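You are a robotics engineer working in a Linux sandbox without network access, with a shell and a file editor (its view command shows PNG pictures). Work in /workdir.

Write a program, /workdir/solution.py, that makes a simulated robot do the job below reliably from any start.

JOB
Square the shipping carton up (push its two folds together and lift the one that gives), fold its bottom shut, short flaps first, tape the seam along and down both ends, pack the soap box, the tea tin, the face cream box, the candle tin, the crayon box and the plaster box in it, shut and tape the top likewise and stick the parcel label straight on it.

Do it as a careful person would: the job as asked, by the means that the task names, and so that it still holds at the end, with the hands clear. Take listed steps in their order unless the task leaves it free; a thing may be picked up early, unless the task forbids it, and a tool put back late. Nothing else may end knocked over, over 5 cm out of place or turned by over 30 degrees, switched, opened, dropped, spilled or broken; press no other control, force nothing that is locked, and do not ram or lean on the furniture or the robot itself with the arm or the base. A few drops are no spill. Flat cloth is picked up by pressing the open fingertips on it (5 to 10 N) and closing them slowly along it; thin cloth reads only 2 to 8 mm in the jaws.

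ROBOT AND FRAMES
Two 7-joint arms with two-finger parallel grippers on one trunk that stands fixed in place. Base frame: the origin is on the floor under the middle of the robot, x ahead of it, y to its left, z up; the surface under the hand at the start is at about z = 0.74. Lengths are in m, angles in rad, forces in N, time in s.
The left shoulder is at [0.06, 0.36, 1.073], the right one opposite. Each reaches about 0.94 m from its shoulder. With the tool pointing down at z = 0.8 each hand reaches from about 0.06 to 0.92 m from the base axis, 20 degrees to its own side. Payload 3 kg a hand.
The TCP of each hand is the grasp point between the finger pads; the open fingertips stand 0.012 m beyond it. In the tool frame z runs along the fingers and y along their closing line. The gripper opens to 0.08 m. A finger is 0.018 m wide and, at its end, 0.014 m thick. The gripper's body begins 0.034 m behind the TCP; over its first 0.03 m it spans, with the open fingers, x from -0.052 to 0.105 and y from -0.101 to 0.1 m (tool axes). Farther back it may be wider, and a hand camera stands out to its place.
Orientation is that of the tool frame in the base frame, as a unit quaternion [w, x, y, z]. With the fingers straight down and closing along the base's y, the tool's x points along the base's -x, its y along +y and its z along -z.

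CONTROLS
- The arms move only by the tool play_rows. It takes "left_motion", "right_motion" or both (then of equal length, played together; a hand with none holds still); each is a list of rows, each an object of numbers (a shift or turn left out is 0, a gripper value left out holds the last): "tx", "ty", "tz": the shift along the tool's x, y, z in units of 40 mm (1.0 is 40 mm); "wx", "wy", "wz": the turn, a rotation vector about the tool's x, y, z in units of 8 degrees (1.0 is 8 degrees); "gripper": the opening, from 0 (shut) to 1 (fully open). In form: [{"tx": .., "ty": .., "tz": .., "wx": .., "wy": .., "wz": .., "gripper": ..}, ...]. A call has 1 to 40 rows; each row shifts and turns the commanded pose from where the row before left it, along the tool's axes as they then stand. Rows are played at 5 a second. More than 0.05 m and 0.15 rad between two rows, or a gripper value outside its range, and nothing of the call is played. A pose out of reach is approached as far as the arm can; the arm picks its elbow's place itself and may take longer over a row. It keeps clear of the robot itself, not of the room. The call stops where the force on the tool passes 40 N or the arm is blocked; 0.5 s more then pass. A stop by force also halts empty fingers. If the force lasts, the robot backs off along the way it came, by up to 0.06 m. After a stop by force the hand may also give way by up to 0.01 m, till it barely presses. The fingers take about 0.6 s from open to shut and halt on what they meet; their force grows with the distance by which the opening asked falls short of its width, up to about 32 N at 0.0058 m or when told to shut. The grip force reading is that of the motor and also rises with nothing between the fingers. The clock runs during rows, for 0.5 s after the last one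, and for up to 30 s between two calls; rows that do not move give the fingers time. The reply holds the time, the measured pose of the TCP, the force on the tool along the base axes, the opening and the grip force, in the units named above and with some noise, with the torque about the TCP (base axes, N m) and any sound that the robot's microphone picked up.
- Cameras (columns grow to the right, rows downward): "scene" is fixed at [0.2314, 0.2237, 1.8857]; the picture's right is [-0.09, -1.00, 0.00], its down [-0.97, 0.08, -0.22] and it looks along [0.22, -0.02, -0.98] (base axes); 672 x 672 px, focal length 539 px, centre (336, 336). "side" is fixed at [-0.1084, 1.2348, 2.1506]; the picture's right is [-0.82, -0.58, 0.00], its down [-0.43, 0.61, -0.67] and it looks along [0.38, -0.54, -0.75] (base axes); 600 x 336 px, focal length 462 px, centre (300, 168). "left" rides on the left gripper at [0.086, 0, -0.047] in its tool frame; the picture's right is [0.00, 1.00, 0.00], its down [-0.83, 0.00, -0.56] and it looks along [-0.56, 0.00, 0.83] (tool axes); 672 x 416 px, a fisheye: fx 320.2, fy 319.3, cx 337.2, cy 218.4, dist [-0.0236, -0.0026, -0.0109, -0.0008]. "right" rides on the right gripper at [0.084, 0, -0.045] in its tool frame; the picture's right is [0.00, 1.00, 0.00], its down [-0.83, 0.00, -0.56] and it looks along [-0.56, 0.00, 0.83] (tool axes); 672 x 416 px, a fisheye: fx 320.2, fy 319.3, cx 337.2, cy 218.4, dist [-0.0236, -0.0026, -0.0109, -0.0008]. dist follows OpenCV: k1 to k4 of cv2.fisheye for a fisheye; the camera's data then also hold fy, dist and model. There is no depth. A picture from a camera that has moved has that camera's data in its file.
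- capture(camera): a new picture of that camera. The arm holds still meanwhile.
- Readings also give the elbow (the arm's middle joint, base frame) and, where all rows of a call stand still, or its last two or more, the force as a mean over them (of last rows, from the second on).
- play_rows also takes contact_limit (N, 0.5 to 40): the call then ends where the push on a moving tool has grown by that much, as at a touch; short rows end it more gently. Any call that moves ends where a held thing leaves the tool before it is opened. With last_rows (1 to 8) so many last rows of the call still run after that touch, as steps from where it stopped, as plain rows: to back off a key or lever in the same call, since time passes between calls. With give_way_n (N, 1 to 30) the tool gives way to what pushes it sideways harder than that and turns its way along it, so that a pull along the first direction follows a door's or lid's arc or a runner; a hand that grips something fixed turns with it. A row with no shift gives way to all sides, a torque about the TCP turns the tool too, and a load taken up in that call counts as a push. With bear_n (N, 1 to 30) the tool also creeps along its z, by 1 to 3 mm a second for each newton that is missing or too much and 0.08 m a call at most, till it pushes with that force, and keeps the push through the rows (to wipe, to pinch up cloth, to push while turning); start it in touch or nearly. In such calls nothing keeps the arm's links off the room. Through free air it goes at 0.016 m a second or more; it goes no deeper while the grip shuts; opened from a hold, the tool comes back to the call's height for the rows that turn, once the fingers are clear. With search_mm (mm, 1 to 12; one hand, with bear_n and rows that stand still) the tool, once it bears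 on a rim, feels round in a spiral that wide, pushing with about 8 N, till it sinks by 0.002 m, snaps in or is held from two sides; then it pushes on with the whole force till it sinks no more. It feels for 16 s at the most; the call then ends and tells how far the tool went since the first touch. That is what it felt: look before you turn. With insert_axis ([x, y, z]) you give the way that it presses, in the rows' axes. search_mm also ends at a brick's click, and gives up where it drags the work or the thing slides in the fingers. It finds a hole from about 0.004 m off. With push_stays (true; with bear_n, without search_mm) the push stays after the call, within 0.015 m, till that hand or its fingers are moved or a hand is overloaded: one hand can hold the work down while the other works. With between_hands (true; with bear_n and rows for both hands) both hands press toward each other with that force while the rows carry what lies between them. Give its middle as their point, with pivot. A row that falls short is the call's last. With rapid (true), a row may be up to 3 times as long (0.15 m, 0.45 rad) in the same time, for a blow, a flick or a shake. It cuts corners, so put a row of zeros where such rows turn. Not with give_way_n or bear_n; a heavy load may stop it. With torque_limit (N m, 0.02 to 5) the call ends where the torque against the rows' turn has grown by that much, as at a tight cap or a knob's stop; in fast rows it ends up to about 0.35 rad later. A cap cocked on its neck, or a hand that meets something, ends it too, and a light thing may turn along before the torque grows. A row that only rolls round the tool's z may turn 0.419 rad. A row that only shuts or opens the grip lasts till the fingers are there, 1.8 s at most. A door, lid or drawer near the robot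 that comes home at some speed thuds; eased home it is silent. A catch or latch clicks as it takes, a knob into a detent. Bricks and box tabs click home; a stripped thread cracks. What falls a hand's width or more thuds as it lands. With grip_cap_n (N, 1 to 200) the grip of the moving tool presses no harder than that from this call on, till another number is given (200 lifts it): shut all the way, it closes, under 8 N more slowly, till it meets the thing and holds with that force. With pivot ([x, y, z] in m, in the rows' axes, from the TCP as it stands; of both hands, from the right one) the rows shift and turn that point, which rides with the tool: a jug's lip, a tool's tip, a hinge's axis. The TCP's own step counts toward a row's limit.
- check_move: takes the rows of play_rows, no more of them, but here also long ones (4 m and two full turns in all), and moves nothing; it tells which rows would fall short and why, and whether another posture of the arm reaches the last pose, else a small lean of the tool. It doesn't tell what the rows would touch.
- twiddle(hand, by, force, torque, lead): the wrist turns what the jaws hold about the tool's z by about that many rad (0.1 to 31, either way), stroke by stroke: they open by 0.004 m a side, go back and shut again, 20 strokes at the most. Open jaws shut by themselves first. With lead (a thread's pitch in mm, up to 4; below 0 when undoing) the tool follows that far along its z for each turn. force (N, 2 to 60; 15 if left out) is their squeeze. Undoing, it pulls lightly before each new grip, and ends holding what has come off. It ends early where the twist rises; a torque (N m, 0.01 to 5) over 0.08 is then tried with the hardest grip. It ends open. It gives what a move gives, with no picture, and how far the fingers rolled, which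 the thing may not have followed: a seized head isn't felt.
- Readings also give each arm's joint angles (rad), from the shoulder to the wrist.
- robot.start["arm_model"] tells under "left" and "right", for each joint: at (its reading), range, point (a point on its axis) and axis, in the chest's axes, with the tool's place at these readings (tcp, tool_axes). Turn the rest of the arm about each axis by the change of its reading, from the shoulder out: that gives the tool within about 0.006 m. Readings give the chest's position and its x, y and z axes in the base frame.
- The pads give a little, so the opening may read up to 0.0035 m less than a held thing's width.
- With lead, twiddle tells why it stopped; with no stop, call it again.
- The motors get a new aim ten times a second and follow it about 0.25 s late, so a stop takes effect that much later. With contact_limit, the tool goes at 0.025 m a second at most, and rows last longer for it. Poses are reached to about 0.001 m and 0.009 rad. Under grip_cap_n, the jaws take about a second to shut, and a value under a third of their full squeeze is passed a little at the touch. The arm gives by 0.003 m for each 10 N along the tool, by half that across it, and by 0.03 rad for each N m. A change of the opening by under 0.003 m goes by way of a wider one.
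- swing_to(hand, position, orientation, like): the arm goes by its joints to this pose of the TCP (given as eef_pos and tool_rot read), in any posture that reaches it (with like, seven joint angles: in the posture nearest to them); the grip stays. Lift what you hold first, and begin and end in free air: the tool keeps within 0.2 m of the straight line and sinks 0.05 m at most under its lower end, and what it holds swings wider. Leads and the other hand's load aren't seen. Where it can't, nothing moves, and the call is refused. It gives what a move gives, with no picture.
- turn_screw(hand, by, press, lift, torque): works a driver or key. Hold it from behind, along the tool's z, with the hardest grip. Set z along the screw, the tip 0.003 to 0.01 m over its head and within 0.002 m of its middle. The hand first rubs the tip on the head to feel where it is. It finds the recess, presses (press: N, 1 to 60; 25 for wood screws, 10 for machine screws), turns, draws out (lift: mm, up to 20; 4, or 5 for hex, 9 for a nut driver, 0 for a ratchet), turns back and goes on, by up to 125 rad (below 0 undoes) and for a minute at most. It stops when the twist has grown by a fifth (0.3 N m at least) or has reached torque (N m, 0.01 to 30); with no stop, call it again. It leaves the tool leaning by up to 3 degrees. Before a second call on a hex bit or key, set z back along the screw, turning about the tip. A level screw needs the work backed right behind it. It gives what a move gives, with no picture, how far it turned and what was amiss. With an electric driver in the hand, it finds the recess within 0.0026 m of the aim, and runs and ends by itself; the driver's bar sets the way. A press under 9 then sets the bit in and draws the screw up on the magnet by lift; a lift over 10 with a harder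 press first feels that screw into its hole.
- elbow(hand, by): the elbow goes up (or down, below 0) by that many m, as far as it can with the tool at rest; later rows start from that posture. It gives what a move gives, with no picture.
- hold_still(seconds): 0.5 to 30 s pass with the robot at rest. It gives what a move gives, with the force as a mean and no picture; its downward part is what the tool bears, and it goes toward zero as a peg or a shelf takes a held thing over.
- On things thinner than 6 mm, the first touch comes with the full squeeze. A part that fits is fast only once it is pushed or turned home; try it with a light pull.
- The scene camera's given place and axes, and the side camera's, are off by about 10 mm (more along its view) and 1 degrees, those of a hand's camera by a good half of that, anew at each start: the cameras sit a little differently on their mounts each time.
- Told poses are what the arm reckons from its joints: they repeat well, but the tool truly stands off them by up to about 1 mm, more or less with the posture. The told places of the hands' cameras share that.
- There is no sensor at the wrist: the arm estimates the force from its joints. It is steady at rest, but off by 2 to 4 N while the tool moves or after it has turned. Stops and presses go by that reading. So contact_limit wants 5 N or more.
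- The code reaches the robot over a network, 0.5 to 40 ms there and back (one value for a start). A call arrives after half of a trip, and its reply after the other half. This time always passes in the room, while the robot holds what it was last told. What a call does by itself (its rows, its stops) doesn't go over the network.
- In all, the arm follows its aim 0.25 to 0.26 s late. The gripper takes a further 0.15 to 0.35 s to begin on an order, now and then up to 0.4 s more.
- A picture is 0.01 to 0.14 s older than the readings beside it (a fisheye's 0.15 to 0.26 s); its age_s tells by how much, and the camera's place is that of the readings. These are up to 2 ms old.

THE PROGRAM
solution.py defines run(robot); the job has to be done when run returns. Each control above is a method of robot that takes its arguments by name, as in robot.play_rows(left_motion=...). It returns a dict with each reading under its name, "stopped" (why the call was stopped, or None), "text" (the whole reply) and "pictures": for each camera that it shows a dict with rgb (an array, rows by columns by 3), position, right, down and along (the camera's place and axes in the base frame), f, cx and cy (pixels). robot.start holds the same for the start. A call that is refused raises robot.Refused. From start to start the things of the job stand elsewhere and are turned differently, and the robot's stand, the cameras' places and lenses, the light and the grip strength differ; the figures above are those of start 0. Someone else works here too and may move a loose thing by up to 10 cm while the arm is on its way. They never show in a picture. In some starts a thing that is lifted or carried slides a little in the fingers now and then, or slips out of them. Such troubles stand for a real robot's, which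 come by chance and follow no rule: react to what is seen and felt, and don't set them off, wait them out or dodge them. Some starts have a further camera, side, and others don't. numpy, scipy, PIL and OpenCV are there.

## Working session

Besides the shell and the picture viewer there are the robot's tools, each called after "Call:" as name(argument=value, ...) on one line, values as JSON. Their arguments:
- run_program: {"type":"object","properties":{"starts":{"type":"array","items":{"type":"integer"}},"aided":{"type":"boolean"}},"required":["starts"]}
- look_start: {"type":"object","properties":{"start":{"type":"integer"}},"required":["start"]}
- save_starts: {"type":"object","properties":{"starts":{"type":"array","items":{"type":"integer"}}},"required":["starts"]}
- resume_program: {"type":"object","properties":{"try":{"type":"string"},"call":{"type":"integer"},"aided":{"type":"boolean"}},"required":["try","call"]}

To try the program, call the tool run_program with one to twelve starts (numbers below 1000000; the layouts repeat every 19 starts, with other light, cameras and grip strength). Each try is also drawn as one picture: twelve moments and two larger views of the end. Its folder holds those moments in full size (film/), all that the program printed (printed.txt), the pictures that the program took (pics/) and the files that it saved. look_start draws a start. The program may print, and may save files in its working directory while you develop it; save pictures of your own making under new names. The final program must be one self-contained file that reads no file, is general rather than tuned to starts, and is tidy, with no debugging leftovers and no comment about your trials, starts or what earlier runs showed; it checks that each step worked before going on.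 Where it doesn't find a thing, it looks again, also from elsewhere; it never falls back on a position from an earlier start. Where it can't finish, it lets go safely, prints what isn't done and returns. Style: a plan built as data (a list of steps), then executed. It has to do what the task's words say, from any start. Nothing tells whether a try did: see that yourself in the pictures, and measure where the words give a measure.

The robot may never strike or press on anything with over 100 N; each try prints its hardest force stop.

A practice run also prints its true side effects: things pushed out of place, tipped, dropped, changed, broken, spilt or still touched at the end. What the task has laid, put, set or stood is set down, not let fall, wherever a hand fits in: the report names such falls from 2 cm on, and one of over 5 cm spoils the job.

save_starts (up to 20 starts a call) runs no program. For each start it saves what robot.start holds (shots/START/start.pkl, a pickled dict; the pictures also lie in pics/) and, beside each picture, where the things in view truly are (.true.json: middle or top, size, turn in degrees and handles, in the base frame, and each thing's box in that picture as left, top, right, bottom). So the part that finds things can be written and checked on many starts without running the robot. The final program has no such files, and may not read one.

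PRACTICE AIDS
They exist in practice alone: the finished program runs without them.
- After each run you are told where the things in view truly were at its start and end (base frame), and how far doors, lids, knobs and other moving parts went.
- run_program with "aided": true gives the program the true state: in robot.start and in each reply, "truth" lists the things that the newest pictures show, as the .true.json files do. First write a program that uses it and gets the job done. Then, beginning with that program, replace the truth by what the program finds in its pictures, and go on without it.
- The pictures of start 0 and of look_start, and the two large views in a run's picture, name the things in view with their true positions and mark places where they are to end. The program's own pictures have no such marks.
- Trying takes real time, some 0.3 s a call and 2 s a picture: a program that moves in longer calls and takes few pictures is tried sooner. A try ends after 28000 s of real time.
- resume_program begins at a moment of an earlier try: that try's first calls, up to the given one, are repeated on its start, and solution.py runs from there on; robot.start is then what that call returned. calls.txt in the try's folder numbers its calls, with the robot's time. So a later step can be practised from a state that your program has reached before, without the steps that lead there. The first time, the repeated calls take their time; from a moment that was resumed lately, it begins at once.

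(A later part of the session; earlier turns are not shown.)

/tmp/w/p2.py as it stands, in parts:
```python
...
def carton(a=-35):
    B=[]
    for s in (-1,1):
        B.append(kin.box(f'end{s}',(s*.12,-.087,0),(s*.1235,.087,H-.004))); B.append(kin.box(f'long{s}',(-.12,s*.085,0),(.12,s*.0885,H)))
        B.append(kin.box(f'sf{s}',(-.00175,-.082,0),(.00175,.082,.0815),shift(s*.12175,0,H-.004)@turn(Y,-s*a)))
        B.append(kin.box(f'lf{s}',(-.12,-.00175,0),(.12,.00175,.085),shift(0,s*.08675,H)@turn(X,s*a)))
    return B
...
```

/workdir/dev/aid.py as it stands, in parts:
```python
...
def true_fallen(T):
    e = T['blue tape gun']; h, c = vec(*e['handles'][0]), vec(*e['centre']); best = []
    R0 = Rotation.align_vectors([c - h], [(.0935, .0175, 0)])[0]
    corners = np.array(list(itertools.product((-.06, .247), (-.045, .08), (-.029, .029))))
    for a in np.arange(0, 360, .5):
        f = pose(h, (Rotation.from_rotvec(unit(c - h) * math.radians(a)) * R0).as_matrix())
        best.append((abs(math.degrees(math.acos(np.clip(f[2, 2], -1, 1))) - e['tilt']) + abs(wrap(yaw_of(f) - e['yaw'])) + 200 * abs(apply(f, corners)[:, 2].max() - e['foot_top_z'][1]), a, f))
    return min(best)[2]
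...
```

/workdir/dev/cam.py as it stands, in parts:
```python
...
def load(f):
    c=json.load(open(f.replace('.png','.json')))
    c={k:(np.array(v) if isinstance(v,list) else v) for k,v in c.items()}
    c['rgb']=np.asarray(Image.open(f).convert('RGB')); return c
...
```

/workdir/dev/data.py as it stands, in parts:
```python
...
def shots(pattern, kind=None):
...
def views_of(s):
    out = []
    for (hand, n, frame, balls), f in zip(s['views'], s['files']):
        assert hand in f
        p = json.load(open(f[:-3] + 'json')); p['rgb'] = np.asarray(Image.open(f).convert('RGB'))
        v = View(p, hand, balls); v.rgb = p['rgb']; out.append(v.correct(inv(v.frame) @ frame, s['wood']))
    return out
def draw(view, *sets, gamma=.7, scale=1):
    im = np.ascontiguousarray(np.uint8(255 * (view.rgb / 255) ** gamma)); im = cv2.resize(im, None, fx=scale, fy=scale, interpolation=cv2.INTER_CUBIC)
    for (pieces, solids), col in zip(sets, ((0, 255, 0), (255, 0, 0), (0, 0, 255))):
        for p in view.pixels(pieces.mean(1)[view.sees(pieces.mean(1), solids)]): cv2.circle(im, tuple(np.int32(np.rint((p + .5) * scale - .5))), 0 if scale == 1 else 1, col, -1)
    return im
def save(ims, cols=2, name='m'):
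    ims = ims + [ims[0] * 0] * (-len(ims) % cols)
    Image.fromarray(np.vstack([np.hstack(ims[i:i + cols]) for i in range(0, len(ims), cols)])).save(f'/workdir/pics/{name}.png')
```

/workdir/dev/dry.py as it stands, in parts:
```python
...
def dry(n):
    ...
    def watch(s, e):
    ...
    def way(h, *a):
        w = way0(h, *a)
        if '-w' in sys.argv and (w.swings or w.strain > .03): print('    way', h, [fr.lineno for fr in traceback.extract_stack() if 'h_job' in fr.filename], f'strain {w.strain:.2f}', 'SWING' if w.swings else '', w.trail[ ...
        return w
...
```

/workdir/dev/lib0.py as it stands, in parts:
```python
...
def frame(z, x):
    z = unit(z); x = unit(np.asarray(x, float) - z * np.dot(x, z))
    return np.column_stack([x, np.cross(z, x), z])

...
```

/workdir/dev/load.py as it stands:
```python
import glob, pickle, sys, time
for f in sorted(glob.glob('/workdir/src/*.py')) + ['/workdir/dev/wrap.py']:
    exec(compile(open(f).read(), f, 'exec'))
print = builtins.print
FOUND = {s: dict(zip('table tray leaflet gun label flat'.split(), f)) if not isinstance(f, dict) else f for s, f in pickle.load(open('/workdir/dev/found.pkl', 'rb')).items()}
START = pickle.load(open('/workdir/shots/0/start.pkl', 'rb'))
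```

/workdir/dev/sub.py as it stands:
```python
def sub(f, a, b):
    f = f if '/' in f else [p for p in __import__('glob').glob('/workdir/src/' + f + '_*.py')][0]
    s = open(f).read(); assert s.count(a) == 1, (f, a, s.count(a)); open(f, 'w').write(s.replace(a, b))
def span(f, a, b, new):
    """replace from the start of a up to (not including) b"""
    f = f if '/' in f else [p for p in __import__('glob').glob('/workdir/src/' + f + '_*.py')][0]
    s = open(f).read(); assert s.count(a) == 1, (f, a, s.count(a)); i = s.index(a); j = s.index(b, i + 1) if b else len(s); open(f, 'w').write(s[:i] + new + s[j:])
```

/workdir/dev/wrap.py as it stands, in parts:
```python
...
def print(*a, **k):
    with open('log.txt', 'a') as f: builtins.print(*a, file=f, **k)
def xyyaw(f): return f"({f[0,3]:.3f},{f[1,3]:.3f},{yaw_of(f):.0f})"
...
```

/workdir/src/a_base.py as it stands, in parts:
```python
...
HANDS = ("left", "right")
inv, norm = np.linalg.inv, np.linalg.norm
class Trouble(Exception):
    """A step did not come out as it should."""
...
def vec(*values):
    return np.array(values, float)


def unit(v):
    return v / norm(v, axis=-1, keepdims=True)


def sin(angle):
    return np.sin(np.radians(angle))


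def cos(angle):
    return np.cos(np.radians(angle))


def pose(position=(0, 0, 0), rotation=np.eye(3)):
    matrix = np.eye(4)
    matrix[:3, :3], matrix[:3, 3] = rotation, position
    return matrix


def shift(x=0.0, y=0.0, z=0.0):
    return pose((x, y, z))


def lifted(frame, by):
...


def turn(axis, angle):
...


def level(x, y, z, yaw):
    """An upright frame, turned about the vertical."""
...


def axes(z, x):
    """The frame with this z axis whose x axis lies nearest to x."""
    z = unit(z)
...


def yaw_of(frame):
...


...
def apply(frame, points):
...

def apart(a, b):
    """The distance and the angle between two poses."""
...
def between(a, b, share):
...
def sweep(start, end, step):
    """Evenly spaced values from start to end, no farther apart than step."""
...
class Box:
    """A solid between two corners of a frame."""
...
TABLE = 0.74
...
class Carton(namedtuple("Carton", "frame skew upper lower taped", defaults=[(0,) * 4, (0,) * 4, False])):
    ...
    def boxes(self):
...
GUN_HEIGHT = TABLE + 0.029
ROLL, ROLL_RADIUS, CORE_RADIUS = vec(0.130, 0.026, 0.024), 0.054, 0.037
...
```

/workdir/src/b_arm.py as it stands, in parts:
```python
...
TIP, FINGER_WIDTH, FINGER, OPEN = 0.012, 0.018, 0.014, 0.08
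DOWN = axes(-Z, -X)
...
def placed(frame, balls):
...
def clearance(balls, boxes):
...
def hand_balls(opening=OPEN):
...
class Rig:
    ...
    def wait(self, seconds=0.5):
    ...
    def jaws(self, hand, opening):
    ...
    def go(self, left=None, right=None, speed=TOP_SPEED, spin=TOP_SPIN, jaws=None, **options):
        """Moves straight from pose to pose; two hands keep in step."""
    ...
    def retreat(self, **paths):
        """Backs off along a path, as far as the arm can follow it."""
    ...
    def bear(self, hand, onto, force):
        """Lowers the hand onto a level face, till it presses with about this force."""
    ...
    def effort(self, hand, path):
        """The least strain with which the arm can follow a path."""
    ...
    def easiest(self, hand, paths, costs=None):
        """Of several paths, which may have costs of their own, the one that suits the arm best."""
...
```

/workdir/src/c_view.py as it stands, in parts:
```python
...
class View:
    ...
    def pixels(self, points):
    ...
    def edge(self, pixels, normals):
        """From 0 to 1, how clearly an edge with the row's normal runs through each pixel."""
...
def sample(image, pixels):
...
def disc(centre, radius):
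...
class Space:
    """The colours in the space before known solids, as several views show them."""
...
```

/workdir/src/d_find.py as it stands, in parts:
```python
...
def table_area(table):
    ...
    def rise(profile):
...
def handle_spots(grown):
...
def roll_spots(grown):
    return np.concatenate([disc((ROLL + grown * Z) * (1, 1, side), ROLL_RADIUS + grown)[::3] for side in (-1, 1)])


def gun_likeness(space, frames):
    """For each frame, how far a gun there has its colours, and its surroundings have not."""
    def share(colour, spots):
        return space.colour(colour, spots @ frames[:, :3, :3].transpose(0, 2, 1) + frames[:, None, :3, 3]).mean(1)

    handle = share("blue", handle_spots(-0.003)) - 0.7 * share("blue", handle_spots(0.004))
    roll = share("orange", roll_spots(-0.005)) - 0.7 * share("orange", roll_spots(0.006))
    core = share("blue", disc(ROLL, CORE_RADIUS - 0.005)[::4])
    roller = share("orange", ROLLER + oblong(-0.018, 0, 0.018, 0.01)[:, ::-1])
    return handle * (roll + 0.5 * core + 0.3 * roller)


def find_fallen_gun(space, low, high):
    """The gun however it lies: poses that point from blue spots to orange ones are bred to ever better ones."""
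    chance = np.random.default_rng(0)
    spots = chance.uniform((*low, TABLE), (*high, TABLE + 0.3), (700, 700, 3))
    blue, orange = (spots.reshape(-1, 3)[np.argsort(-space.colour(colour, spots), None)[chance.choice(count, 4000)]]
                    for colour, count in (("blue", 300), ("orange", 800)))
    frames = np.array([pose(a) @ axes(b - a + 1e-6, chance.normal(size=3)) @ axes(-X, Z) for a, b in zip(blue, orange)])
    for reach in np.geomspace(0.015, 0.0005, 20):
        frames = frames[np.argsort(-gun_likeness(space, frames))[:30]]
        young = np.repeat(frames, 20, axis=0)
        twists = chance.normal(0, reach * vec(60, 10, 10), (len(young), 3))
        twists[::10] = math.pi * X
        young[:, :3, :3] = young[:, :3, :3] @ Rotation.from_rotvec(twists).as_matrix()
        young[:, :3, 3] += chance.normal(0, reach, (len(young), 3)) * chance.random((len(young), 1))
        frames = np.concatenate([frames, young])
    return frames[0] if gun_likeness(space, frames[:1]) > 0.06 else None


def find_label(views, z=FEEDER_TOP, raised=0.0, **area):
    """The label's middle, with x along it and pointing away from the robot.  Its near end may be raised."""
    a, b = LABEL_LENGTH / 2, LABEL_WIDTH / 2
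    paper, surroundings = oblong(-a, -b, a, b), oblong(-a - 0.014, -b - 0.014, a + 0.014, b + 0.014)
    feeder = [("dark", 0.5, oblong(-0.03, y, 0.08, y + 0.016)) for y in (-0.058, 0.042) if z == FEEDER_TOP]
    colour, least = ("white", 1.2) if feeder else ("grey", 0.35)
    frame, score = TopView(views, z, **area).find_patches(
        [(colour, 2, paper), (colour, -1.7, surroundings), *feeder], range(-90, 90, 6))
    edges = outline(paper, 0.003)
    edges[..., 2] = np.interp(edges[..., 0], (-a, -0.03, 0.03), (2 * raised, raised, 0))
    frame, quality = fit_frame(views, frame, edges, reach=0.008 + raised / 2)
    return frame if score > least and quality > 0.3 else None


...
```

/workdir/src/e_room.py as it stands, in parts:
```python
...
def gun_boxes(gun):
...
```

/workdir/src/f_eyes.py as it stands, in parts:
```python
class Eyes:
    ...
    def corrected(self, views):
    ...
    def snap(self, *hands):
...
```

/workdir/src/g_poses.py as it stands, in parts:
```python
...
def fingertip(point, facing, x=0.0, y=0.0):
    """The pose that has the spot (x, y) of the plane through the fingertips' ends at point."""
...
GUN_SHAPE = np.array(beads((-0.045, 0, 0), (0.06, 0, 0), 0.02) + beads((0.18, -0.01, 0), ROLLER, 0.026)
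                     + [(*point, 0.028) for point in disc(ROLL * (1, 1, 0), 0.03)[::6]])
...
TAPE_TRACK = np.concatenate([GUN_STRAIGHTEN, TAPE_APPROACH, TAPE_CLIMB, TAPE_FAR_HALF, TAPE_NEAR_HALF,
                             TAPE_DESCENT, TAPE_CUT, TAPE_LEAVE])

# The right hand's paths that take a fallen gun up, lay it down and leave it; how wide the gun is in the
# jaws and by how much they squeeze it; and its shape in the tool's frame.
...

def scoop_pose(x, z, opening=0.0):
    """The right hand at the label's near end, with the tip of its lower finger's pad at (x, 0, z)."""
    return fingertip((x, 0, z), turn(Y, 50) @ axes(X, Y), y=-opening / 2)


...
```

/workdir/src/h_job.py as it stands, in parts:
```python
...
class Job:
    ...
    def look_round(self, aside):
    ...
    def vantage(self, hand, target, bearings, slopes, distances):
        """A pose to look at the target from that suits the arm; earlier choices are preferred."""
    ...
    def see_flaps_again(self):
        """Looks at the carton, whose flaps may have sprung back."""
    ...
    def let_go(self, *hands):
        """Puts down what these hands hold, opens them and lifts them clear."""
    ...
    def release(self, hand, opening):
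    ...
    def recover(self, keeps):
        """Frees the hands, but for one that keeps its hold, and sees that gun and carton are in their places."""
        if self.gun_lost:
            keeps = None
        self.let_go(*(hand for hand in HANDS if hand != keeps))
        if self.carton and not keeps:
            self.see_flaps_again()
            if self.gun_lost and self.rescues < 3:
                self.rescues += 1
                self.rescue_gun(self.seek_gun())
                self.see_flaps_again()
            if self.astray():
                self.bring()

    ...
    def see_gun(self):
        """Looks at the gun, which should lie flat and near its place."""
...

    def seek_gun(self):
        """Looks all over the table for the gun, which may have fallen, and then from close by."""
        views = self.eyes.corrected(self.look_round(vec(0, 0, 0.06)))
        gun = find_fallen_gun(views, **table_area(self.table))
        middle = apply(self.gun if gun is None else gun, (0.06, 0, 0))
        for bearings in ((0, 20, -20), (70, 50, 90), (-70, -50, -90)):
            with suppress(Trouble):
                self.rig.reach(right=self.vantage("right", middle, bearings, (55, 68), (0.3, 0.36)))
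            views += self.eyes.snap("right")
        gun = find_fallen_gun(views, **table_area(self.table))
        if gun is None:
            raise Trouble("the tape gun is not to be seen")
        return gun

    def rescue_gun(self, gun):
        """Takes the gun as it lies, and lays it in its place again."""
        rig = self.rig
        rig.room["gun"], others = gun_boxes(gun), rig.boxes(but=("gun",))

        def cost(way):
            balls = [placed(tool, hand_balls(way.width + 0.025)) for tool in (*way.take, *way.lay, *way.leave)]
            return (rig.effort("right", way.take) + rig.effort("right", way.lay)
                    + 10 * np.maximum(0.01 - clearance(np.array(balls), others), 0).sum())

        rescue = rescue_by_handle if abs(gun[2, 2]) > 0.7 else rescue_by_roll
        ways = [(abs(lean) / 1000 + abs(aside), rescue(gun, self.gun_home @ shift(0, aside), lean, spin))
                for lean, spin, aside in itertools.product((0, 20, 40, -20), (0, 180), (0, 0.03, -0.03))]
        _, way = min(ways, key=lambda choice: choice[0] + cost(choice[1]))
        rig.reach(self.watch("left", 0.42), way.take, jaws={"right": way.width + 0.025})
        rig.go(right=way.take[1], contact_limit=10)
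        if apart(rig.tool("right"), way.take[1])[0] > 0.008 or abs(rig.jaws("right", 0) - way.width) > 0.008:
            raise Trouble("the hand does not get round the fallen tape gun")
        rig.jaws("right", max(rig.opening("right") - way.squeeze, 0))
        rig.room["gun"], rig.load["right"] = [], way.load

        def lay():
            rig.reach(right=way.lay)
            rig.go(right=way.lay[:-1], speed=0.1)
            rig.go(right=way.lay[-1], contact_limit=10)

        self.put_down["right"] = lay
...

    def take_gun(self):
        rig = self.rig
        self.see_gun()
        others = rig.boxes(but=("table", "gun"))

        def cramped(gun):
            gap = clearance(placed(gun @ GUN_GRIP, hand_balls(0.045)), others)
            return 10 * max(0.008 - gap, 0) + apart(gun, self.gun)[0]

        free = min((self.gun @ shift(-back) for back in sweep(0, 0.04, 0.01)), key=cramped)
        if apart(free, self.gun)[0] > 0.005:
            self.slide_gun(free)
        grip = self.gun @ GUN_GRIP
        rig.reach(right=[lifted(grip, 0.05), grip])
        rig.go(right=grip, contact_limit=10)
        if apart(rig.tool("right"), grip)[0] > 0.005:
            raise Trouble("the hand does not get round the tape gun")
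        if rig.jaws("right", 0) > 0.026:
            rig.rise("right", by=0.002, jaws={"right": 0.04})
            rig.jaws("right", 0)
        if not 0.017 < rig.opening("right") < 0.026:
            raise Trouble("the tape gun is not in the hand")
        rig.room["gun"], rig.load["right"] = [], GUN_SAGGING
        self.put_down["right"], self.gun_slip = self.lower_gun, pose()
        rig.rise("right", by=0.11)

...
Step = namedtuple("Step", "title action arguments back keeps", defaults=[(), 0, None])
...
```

```bash
cd /workdir && cat > /tmp/t2.py <<'E'
exec(open('/workdir/dev/data.py').read())
ims=[]; P = np.concatenate([handle_spots(0), roll_spots(0)])[:, None].repeat(2, 1)
n=47
st = pickle.loads(pickle.load(open(f'runs/067_start{n}/states.pkl', 'rb'))[5][2])
solids = [Box(f, -h, h) for k, bs in st['room'].items() if k in ('table', 'carton', 'leaflet', 'feeder') for f, h, d in bs]
s = list(shots(f'067_start{n}', 'fallen'))[2]; V = views_of(s); sp = Space(V, solids)
g = level(.451, .06, .766, 30) @ turn(X, 184); print(gun_likeness(sp, g[None]))
for v, d in zip(V, sp.depths):
    p = apply(g, P[:, 0]); sh = (sample(d, v.pixels(p)) > .95 * norm(p - v.eye, axis=-1))
    print(v.hand, sh[:40].mean().round(2), sample(v.masks['blue'], v.pixels(apply(g, handle_spots(-.003)))).mean().round(2), sh[40:].mean().round(2), sample(v.masks['orange'], v.pixels(apply(g, roll_spots(-.005)))).mean().round(2))
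    if sh.mean() > .3: ims += [draw(v, (apply(g, P), []))[::2, ::2], np.uint8(255 * np.dstack([v.masks['orange'], np.clip(d * .6, 0, 1), v.masks['blue']]))[::2, ::2]]
save(ims, 4)
E
python3 /tmp/t2.py
```

```text
[0.0966]
left 0.0 0.0 0.42 0.0
right 0.72 0.74 0.67 0.38
left 0.0 0.0 1.0 0.24
right 0.62 0.48 0.75 0.33
left 0.0 0.0 1.0 0.17
right 0.0 0.0 0.62 0.33
left 0.0 0.0 0.42 0.16
right 0.9 0.6 1.0 0.48
left 0.65 0.0 0.75 0.22
right 0.82 0.61 0.88 0.42
```

View /workdir/pics/m.png

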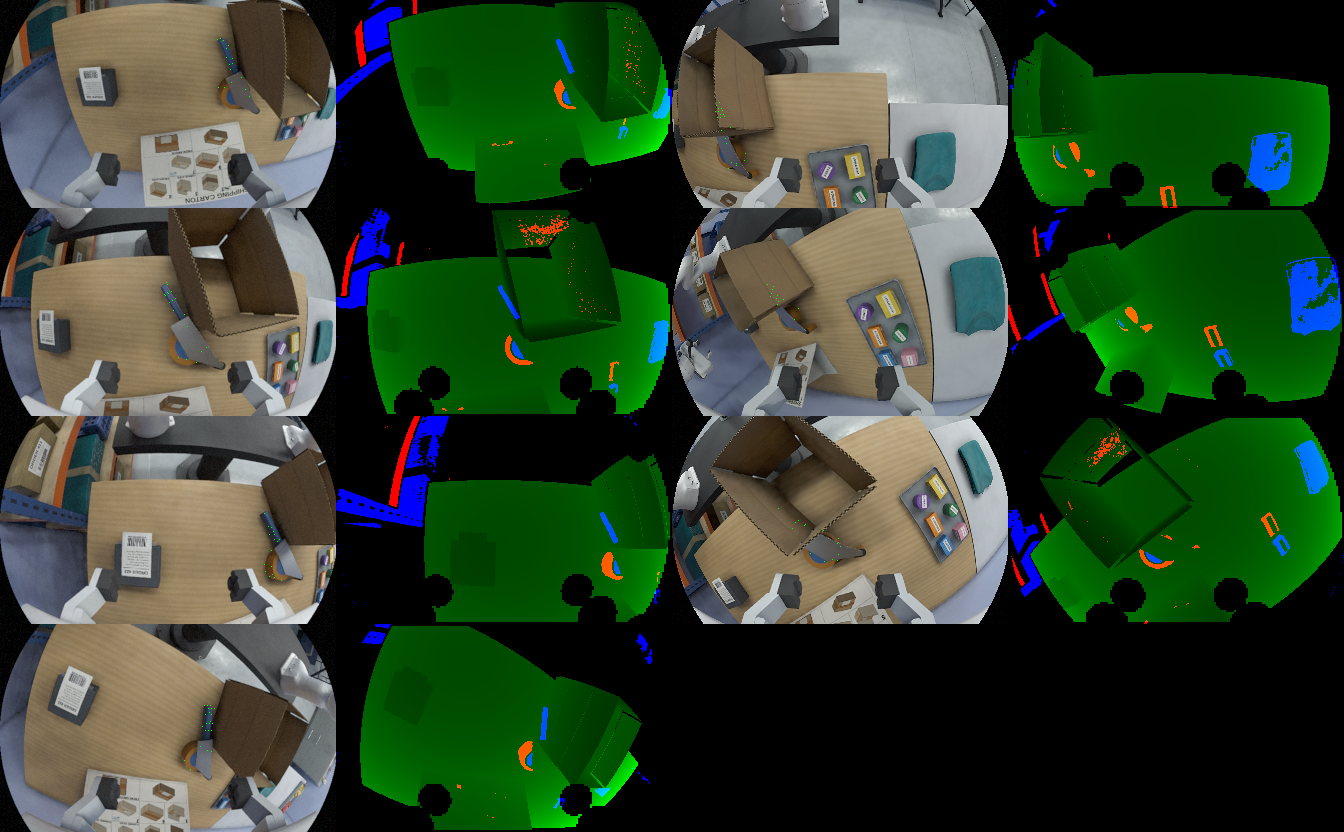

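```bash
cd /workdir && python3 - <<'E'
exec(open('dev/sub.py').read())
sub('d', '''    return np.concatenate([disc((ROLL + grown * Z) * (1, 1, side), ROLL_RADIUS + grown)[::3] for side in (-1, 1)])''', '''    """Round that half of the roll which the gun's plate leaves uncovered."""
    return np.concatenate([disc((ROLL + grown * Z) * (1, 1, side), ROLL_RADIUS + grown)[:19:2] for side in (-1, 1)])''')
sub('d', "disc(ROLL, CORE_RADIUS - 0.005)[::4])", "np.concatenate([disc(ROLL, 0.03)[::4], disc(ROLL * (1, 1, -1), 0.03)[5:14:2]]))")
span('d', '''    blue, orange = (spots''', '''    for reach in np.geom''', '''    blue, orange = (spots.reshape(-1, 3)[np.argsort(-space.colour(colour, spots), None)[chance.choice(count, 6000)]]
                    for colour, count in (("blue", 300), ("orange", 600)))
    frames = np.array([pose(a) @ axes(b - a, chance.normal(size=3)) @ axes(-X, Z)
                       for a, b in zip(blue, orange) if 0.06 < norm(b - a) < 0.22] + [pose()])
''')
E
cat > /tmp/t.py <<'E'
exec(open('/workdir/dev/data.py').read())
for n in ('067_start46', '067_start47', '067_start48', '067_start49', '066_start45', '066_start41'):
    solids = [Box(pose(), (.2, -.5, .6), (1.2, .7, .74))]; tray = shift(0, .5)
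    if '067' in n:
        st = pickle.loads(pickle.load(open(f'runs/{n}/states.pkl', 'rb'))[5][2]); tray = st['job']['tray']
        solids = [Box(f, -h, h) for k, bs in st['room'].items() if k in ('table', 'carton', 'leaflet', 'feeder') for f, h, d in bs]
    for s in list(shots(n, 'fallen'))[0:4:2]:
        t = time.time(); V = views_of(s); area = table_area(s['args'][0]); area['high'][1] = tray[1, 3] - .12; sp = Space(V, solids); g = find_fallen_gun(sp, **area)
        print(s['name'], len(V), g is not None and (xyyaw(g), g[2].round(2), gun_likeness(sp, g[None])), round(time.time() - t), *([xyyaw(f := true_fallen(s['truth'])), f[2].round(2)] if '066' in n else []))
E
python3 /tmp/t.py
```

```text
067_46:17 step 5 10 ('(0.693,0.107,-75)', array([0.11, 0.56, 0.82, 0.77]), array([0.265])) 8
067_46:20 step 5 10 ('(0.697,0.108,-77)', array([0.12, 0.59, 0.8 , 0.76]), array([0.2447])) 8
067_47:17 step 5 10 ('(0.452,0.061,30)', array([ 0.11, -0.13, -0.99,  0.76]), array([0.2021])) 7
067_47:20 step 5 10 ('(0.450,0.060,30)', array([ 0.05, -0.01, -1.  ,  0.77]), array([0.1978])) 7
067_48:18 step 6 10 ('(0.469,-0.018,19)', array([ 0.02, -0.05, -1.  ,  0.77]), array([0.3033])) 7
067_48:21 step 6 10 ('(0.471,-0.017,18)', array([ 0.1 ,  0.02, -1.  ,  0.76]), array([0.2814])) 7
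067_49:19 step 6 10 ('(0.758,0.303,-110)', array([ 0.38, -0.71, -0.59,  0.77]), array([0.1856])) 7
067_49:22 step 6 10 ('(0.761,0.305,-110)', array([ 0.38, -0.7 , -0.6 ,  0.77]), array([0.1946])) 7
066_45:10 step 0 13 ('(0.502,-0.081,-25)', array([-0.07,  1.  ,  0.01,  0.77]), array([0.2822])) 7 (0.501,-0.081,-26) [ 0.32 -0.95  0.    0.78]
066_41:10 step 0 13 ('(0.566,-0.338,12)', array([ 0.04, -0.11,  0.99,  0.77]), array([0.5451])) 7 (0.565,-0.337,11) [0.   0.   1.   0.77]
```

```bash
cd /workdir && python3 - <<'E'
exec(open('dev/sub.py').read())
span('d', '''    for reach in np.geom''', '''def find_label(''', '''    best = breed_guns(space, frames, chance, 0.015, 0.003)
    rolled = [best @ turn(unit(ROLL * (1, 1, 0)), angle) for angle in (0, 90, 180, 270)]
    frames = np.array([breed_guns(space, frame[None], chance, 0.008, 0.0005) for frame in rolled])
    likeness = gun_likeness(space, frames)
    print(likeness.round(2), end=' ')
    return frames[likeness.argmax()] if likeness.max() > 0.1 else None


''')
sub('d', '''def find_fallen_gun(''', '''def breed_guns(space, frames, chance, first, last):
    """Varies the best frames by ever less; returns the best of all."""
    for reach in np.geomspace(first, last, 12):
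        young = frames[chance.choice(min(len(frames), 12), 250)]
        young[:, :3, :3] = young[:, :3, :3] @ Rotation.from_rotvec(chance.normal(0, 15 * reach, (250, 3))).as_matrix()
        young[:, :3, 3] += chance.normal(0, reach, (250, 3)) * chance.random((250, 1))
        frames = np.concatenate([frames, young])
        frames = frames[np.argsort(-gun_likeness(space, frames))[:12]]
    return frames[0]


def find_fallen_gun(''')
E
python3 /tmp/t.py
```

```text
[0.27 0.12 0.11 0.17] 067_46:17 step 5 10 ('(0.693,0.107,-75)', array([0.1 , 0.57, 0.82, 0.77]), array([0.2662])) 8
[0.25 0.13 0.09 0.15] 067_46:20 step 5 10 ('(0.696,0.107,-77)', array([0.12, 0.59, 0.8 , 0.76]), array([0.2453])) 7
[0.2  0.1  0.05 0.15] 067_47:17 step 5 10 ('(0.451,0.060,31)', array([ 0.01, -0.  , -1.  ,  0.77]), array([0.1992])) 7
[0.2  0.11 0.05 0.11] 067_47:20 step 5 10 ('(0.451,0.060,29)', array([ 0.03, -0.06, -1.  ,  0.77]), array([0.1963])) 6
[0.3  0.11 0.04 0.16] 067_48:18 step 6 10 ('(0.469,-0.018,19)', array([ 0.02, -0.05, -1.  ,  0.78]), array([0.303])) 7
[0.28 0.18 0.05 0.14] 067_48:21 step 6 10 ('(0.471,-0.017,18)', array([ 0.1 ,  0.02, -0.99,  0.76]), array([0.2807])) 7
[0.18 0.16 0.1  0.16] 067_49:19 step 6 10 ('(0.761,0.303,-110)', array([ 0.38, -0.7 , -0.6 ,  0.77]), array([0.1841])) 7
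[0.19 0.16 0.1  0.16] 067_49:22 step 6 10 ('(0.760,0.307,-109)', array([ 0.36, -0.7 , -0.62,  0.77]), array([0.1949])) 7
[0.27 0.18 0.28 0.18] 066_45:10 step 0 13 ('(0.502,-0.082,-26)', array([-0.03,  1.  ,  0.08,  0.78]), array([0.277])) 7 (0.501,-0.081,-26) [ 0.32 -0.95  0.    0.78]
[0.54 0.28 0.23 0.4 ] 066_41:10 step 0 13 ('(0.566,-0.338,12)', array([ 0.04, -0.11,  0.99,  0.77]), array([0.545])) 7 (0.565,-0.337,11) [0.   0.   1.   0.77]
```

```bash
cd /workdir && python3 - <<'E'
exec(open('dev/sub.py').read())
sub('d', "    print(likeness.round(2), end=' ')\n", "")
span('g', '''# The right hand's paths that take a fallen''', '''def scoop_pose(''', '''def rescue(gun, home, lean, spin):
    """The right hand's paths that take a fallen gun up and lay it at home, and its shape in the tool's frame.

    Held lightly by its end, the gun swings down in the fingers, and can be laid over on either face.
    """
    flip = 180 * (gun[2, 2] < 0)
    grip = gun @ shift(-0.04) @ turn(X, flip) @ turn(Y, -lean) @ DOWN @ turn(Z, spin)
    stations = [(0.19, 0.34), (0.19, 0.293), *((0.155 - 0.294 * cos(a), 0.294 * sin(a)) for a in sweep(90, 35, 11)),
                (-0.04, 0.05), (-0.04, 0.028)]
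    return ([grip @ shift(z=-0.06), grip, level(*grip[:3, 3] + 0.31 * Z, yaw_of(gun) + spin) @ DOWN],
            [home @ shift(x, 0, z + TABLE - GUN_HEIGHT) @ turn(Y, -100 * z) @ DOWN @ turn(Z, spin + flip)
             for x, z in stations],
            placed(turn(Z, spin + flip) @ turn(Y, -90) @ shift(0.04), GUN_SHAPE))


''')
sub('h', "self.rescue_gun(self.seek_gun())", "self.rescue_gun()")
span('h', '''    def seek_gun(self):''', '''    def take_gun(self):''', '''    def seek_gun(self):
        """Looks over the table, up to the tray, for the gun that may have fallen, and then from close by."""
        rig, area = self.rig, table_area(self.table)
        area["high"][1] = self.tray[1, 3] - 0.12
        solids = rig.boxes(but=("gun", "items", "rack", "shelf", "stand"))
        views = self.eyes.corrected(self.look_round(vec(0, 0, 0.06)))
        gun = find_fallen_gun(Space(views, solids), **area)
        middle = apply(self.gun if gun is None else gun, (0.06, 0, 0))
        for bearings in ((0, 20, -20), (70, 50, 90), (-70, -50, -90)):
            with suppress(Trouble):
                rig.reach(right=self.vantage("right", middle, bearings, (60, 72), (0.32, 0.38)))
            views += self.eyes.snap("right")
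        gun = find_fallen_gun(Space(views, solids), **area)
        if gun is None:
            raise Trouble("the tape gun is not to be seen")
        rig.room["gun"] = gun_boxes(gun)
        return gun

    def cramp(self, tools, opening):
        """0 if a hand at these poses has room beside everything but the gun."""
        balls = np.concatenate([placed(tool, hand_balls(opening)) for tool in tools])
        return 10 * max(0.008 - clearance(balls, self.rig.boxes(but=("gun",))), 0)

    def drag_gun(self, gun):
        """Draws the gun into the open by pressing on its top, which also tips over one that stands on edge."""
        rig, up = self.rig, gun[:3, 2] * math.copysign(1, gun[2, 2])
        flat, others = level(*gun[:2, 3], GUN_HEIGHT, yaw_of(gun)), rig.boxes(but=("gun", "table", "stand"))
        top = apply(gun, (0.125, 0.012, 0)) + min(0.029 / (up[2] + 1e-6), 0.066) * Z

        def cost(by):
            gaps = clearance(np.array([placed(pose(by * share) @ gun, GUN_SHAPE) for share in sweep(0, 1, 0.2)]), others)
            return (10 * max(min(gaps[0], 0.02) - gaps.min(), 0) + 5 * max(0.03 - gaps[-1], 0)
                    + 10 * max(self.table[0, 3] + 0.1 - top[0] - by[0], 0) - 0.3 * abs(unit(by) @ up)
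                    + min(self.cramp(rescue(pose(by) @ flat, flat, 0, spin)[0][:2], 0.047) for spin in (0, 180))
                    + apart(pose(by) @ gun, self.gun_home)[0])

        by = min((distance * vec(cos(angle), sin(angle), 0)
                  for distance in (0.06, 0.1, 0.15) for angle in range(0, 360, 15)), key=cost)
        tools = [fingertip(top, turn(np.cross(Z, unit(by)), lean) @ turn(Z, yaw) @ DOWN)
                 for lean in (0, 15, 30) for yaw in range(0, 360, 30)]
        paths = [[lifted(tool, 0.04), tool, pose(by) @ tool] for tool in tools]
        over, tool, _ = rig.easiest("right", paths, [self.cramp(path, 0) + k / 1000 for k, path in enumerate(paths)])
        if self.cramp([tool], 0) > 0.15:
            raise Trouble("the hand does not get at the fallen tape gun")
        rig.reach(right=[over, tool], jaws={"right": 0})
        rig.go(right=lifted(tool, -0.03), contact_limit=6)
        for _ in range(3):
            rig.bear("right", rig.aim["right"], 10)
            rig.retreat(right=pose(by / 3) @ rig.aim["right"], speed=0.05)
        rig.rise("right")

    def rescue_gun(self):
        """Finds the fallen gun, frees it till the hand can take it, and lays it in its place again."""
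        rig = self.rig

        def cost(way):
            return rig.effort("right", way[0]) + self.cramp(way[0], 0.047) + rig.effort("right", way[1]) / 2

        for drags in range(5):
            gun = self.seek_gun()
            rig.reach(left=self.watch("left", 0.42))
            take, lay, load = min((rescue(gun, self.gun_home, lean, spin)
                                   for lean in (0, 20, -20, 40) for spin in (0, 180)), key=cost)
            if cost((take, lay)) < 0.08 + 0.04 * drags:
                break
            self.drag_gun(gun)
        else:
            raise Trouble("the fallen tape gun does not come free")
        rig.reach(right=take, jaws={"right": 0.047})
        rig.go(right=take[1], contact_limit=10)
        if apart(rig.tool("right"), take[1])[0] > 0.008 or not 0.017 < rig.jaws("right", 0) < 0.028:
            raise Trouble("the hand does not get round the fallen tape gun")
        rig.jaws("right", 0.0195)

        def lay_over():
            rig.reach(right=lay)
            rig.go(right=lay[:-1], speed=0.1)
            rig.go(right=lay[-1], contact_limit=10)

        rig.room["gun"], rig.load["right"], self.put_down["right"] = [], load, lay_over
        rig.retreat(right=take[2], speed=0.12)
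        lay_over()
        self.release("right", 0.047)
        rig.rise("right")
        self.gun, rig.room["gun"] = self.gun_home, gun_boxes(self.gun_home)
        self.see_gun()

''')
E
cat > dev/x_drop.py <<'E'
def drop_gun(job, share, roll):
    rig = job.rig; job.take_gun()
    a, b = rig.aim['right'], job.carton.frame @ TAPE_TRACK[0]
    p = between(a, b, share) @ turn(X, -roll)
    rig.reach(right=p); job.release('right', OPEN); rig.go(right=rig.aim['right'] @ shift(z=-.06)); rig.wait(1.5)
    job.see_gun()
DONE = set()
def once(job, k):
    if k not in DONE and not job.gun_lost:
        DONE.add(k); r = np.random.default_rng(int(job.label[0, 3] * 1e5) + k)
        drop_gun(job, r.uniform(*((.5, .75), (.75, 1))[k]), 0)
    if job.gun_lost: 1 / 0
PLAN = PLAN[:8] + [Step('drop 0', once, (0,), 1, 'left'), Step('drop 1', once, (1,), 2, 'left')] + PLAN[8:13]
E
./build dev/wrap.py dev/aid.py dev/exe.py dev/x_drop.py
cat > /tmp/d.py <<'E'
import sys; sys.argv = ['x']; __name__ = 'x'
import os; os.environ['L'] = '7'
exec(open('/workdir/dev/dry.py').read())
job = dry(8); job.see_gun(); job.let_go(*HANDS); job.see_flaps_again()
Space = lambda *a: 0
G = [level(.694, .108, .767, -75) @ turn(X, 38), level(.47, .02, .766, 19) @ turn(X, 184), level(.5, -.081, .76, -26) @ turn(X, 90), level(.47, -.15, .766, 19) @ turn(X, 184)]
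find_fallen_gun = lambda *a, **k: G[0]
dg = job.drag_gun
def drag(g):
    t = time.time(); dg(g); print('drag', xyyaw(g), apply(g, (.125, .012, 0)), job.rig.aim['right'].round(2)[:3].tolist(), round(time.time() - t)); G.pop(0)
job.drag_gun = drag; j0 = job.rig.jaws; job.rig.jaws = lambda h, o: j0(h, o or .022)
t = time.time(); job.rescue_gun(); print(len(G), time.time() - t)
E
mkdir -p /tmp/w; python3 /tmp/d.py
```

```text
2607 solution.py
8 total t=142 swings=5 calls=78 edge 0.35 work (0.436,0.139,8)
drag (0.694,0.108,-75) [ 0.7355 -0.0103  0.7744] [[-1.0, -0.0, 0.0, 0.66], [0.0, 1.0, -0.0, -0.14], [0.0, 0.0, -1.0, 0.85]] 0
drag (0.470,0.020,19) [0.5921 0.0494 0.7652] [[0.0, 1.0, 0.0, 0.59], [0.87, -0.0, 0.5, -0.11], [0.5, -0.0, -0.87, 0.83]] 0
drag (0.500,-0.081,-26) [ 0.6123 -0.1358  0.772 ] [[-0.5, 0.87, 0.0, 0.54], [0.87, 0.5, 0.0, -0.21], [0.0, -0.0, -1.0, 0.87]] 0
1 18.06622838973999
```

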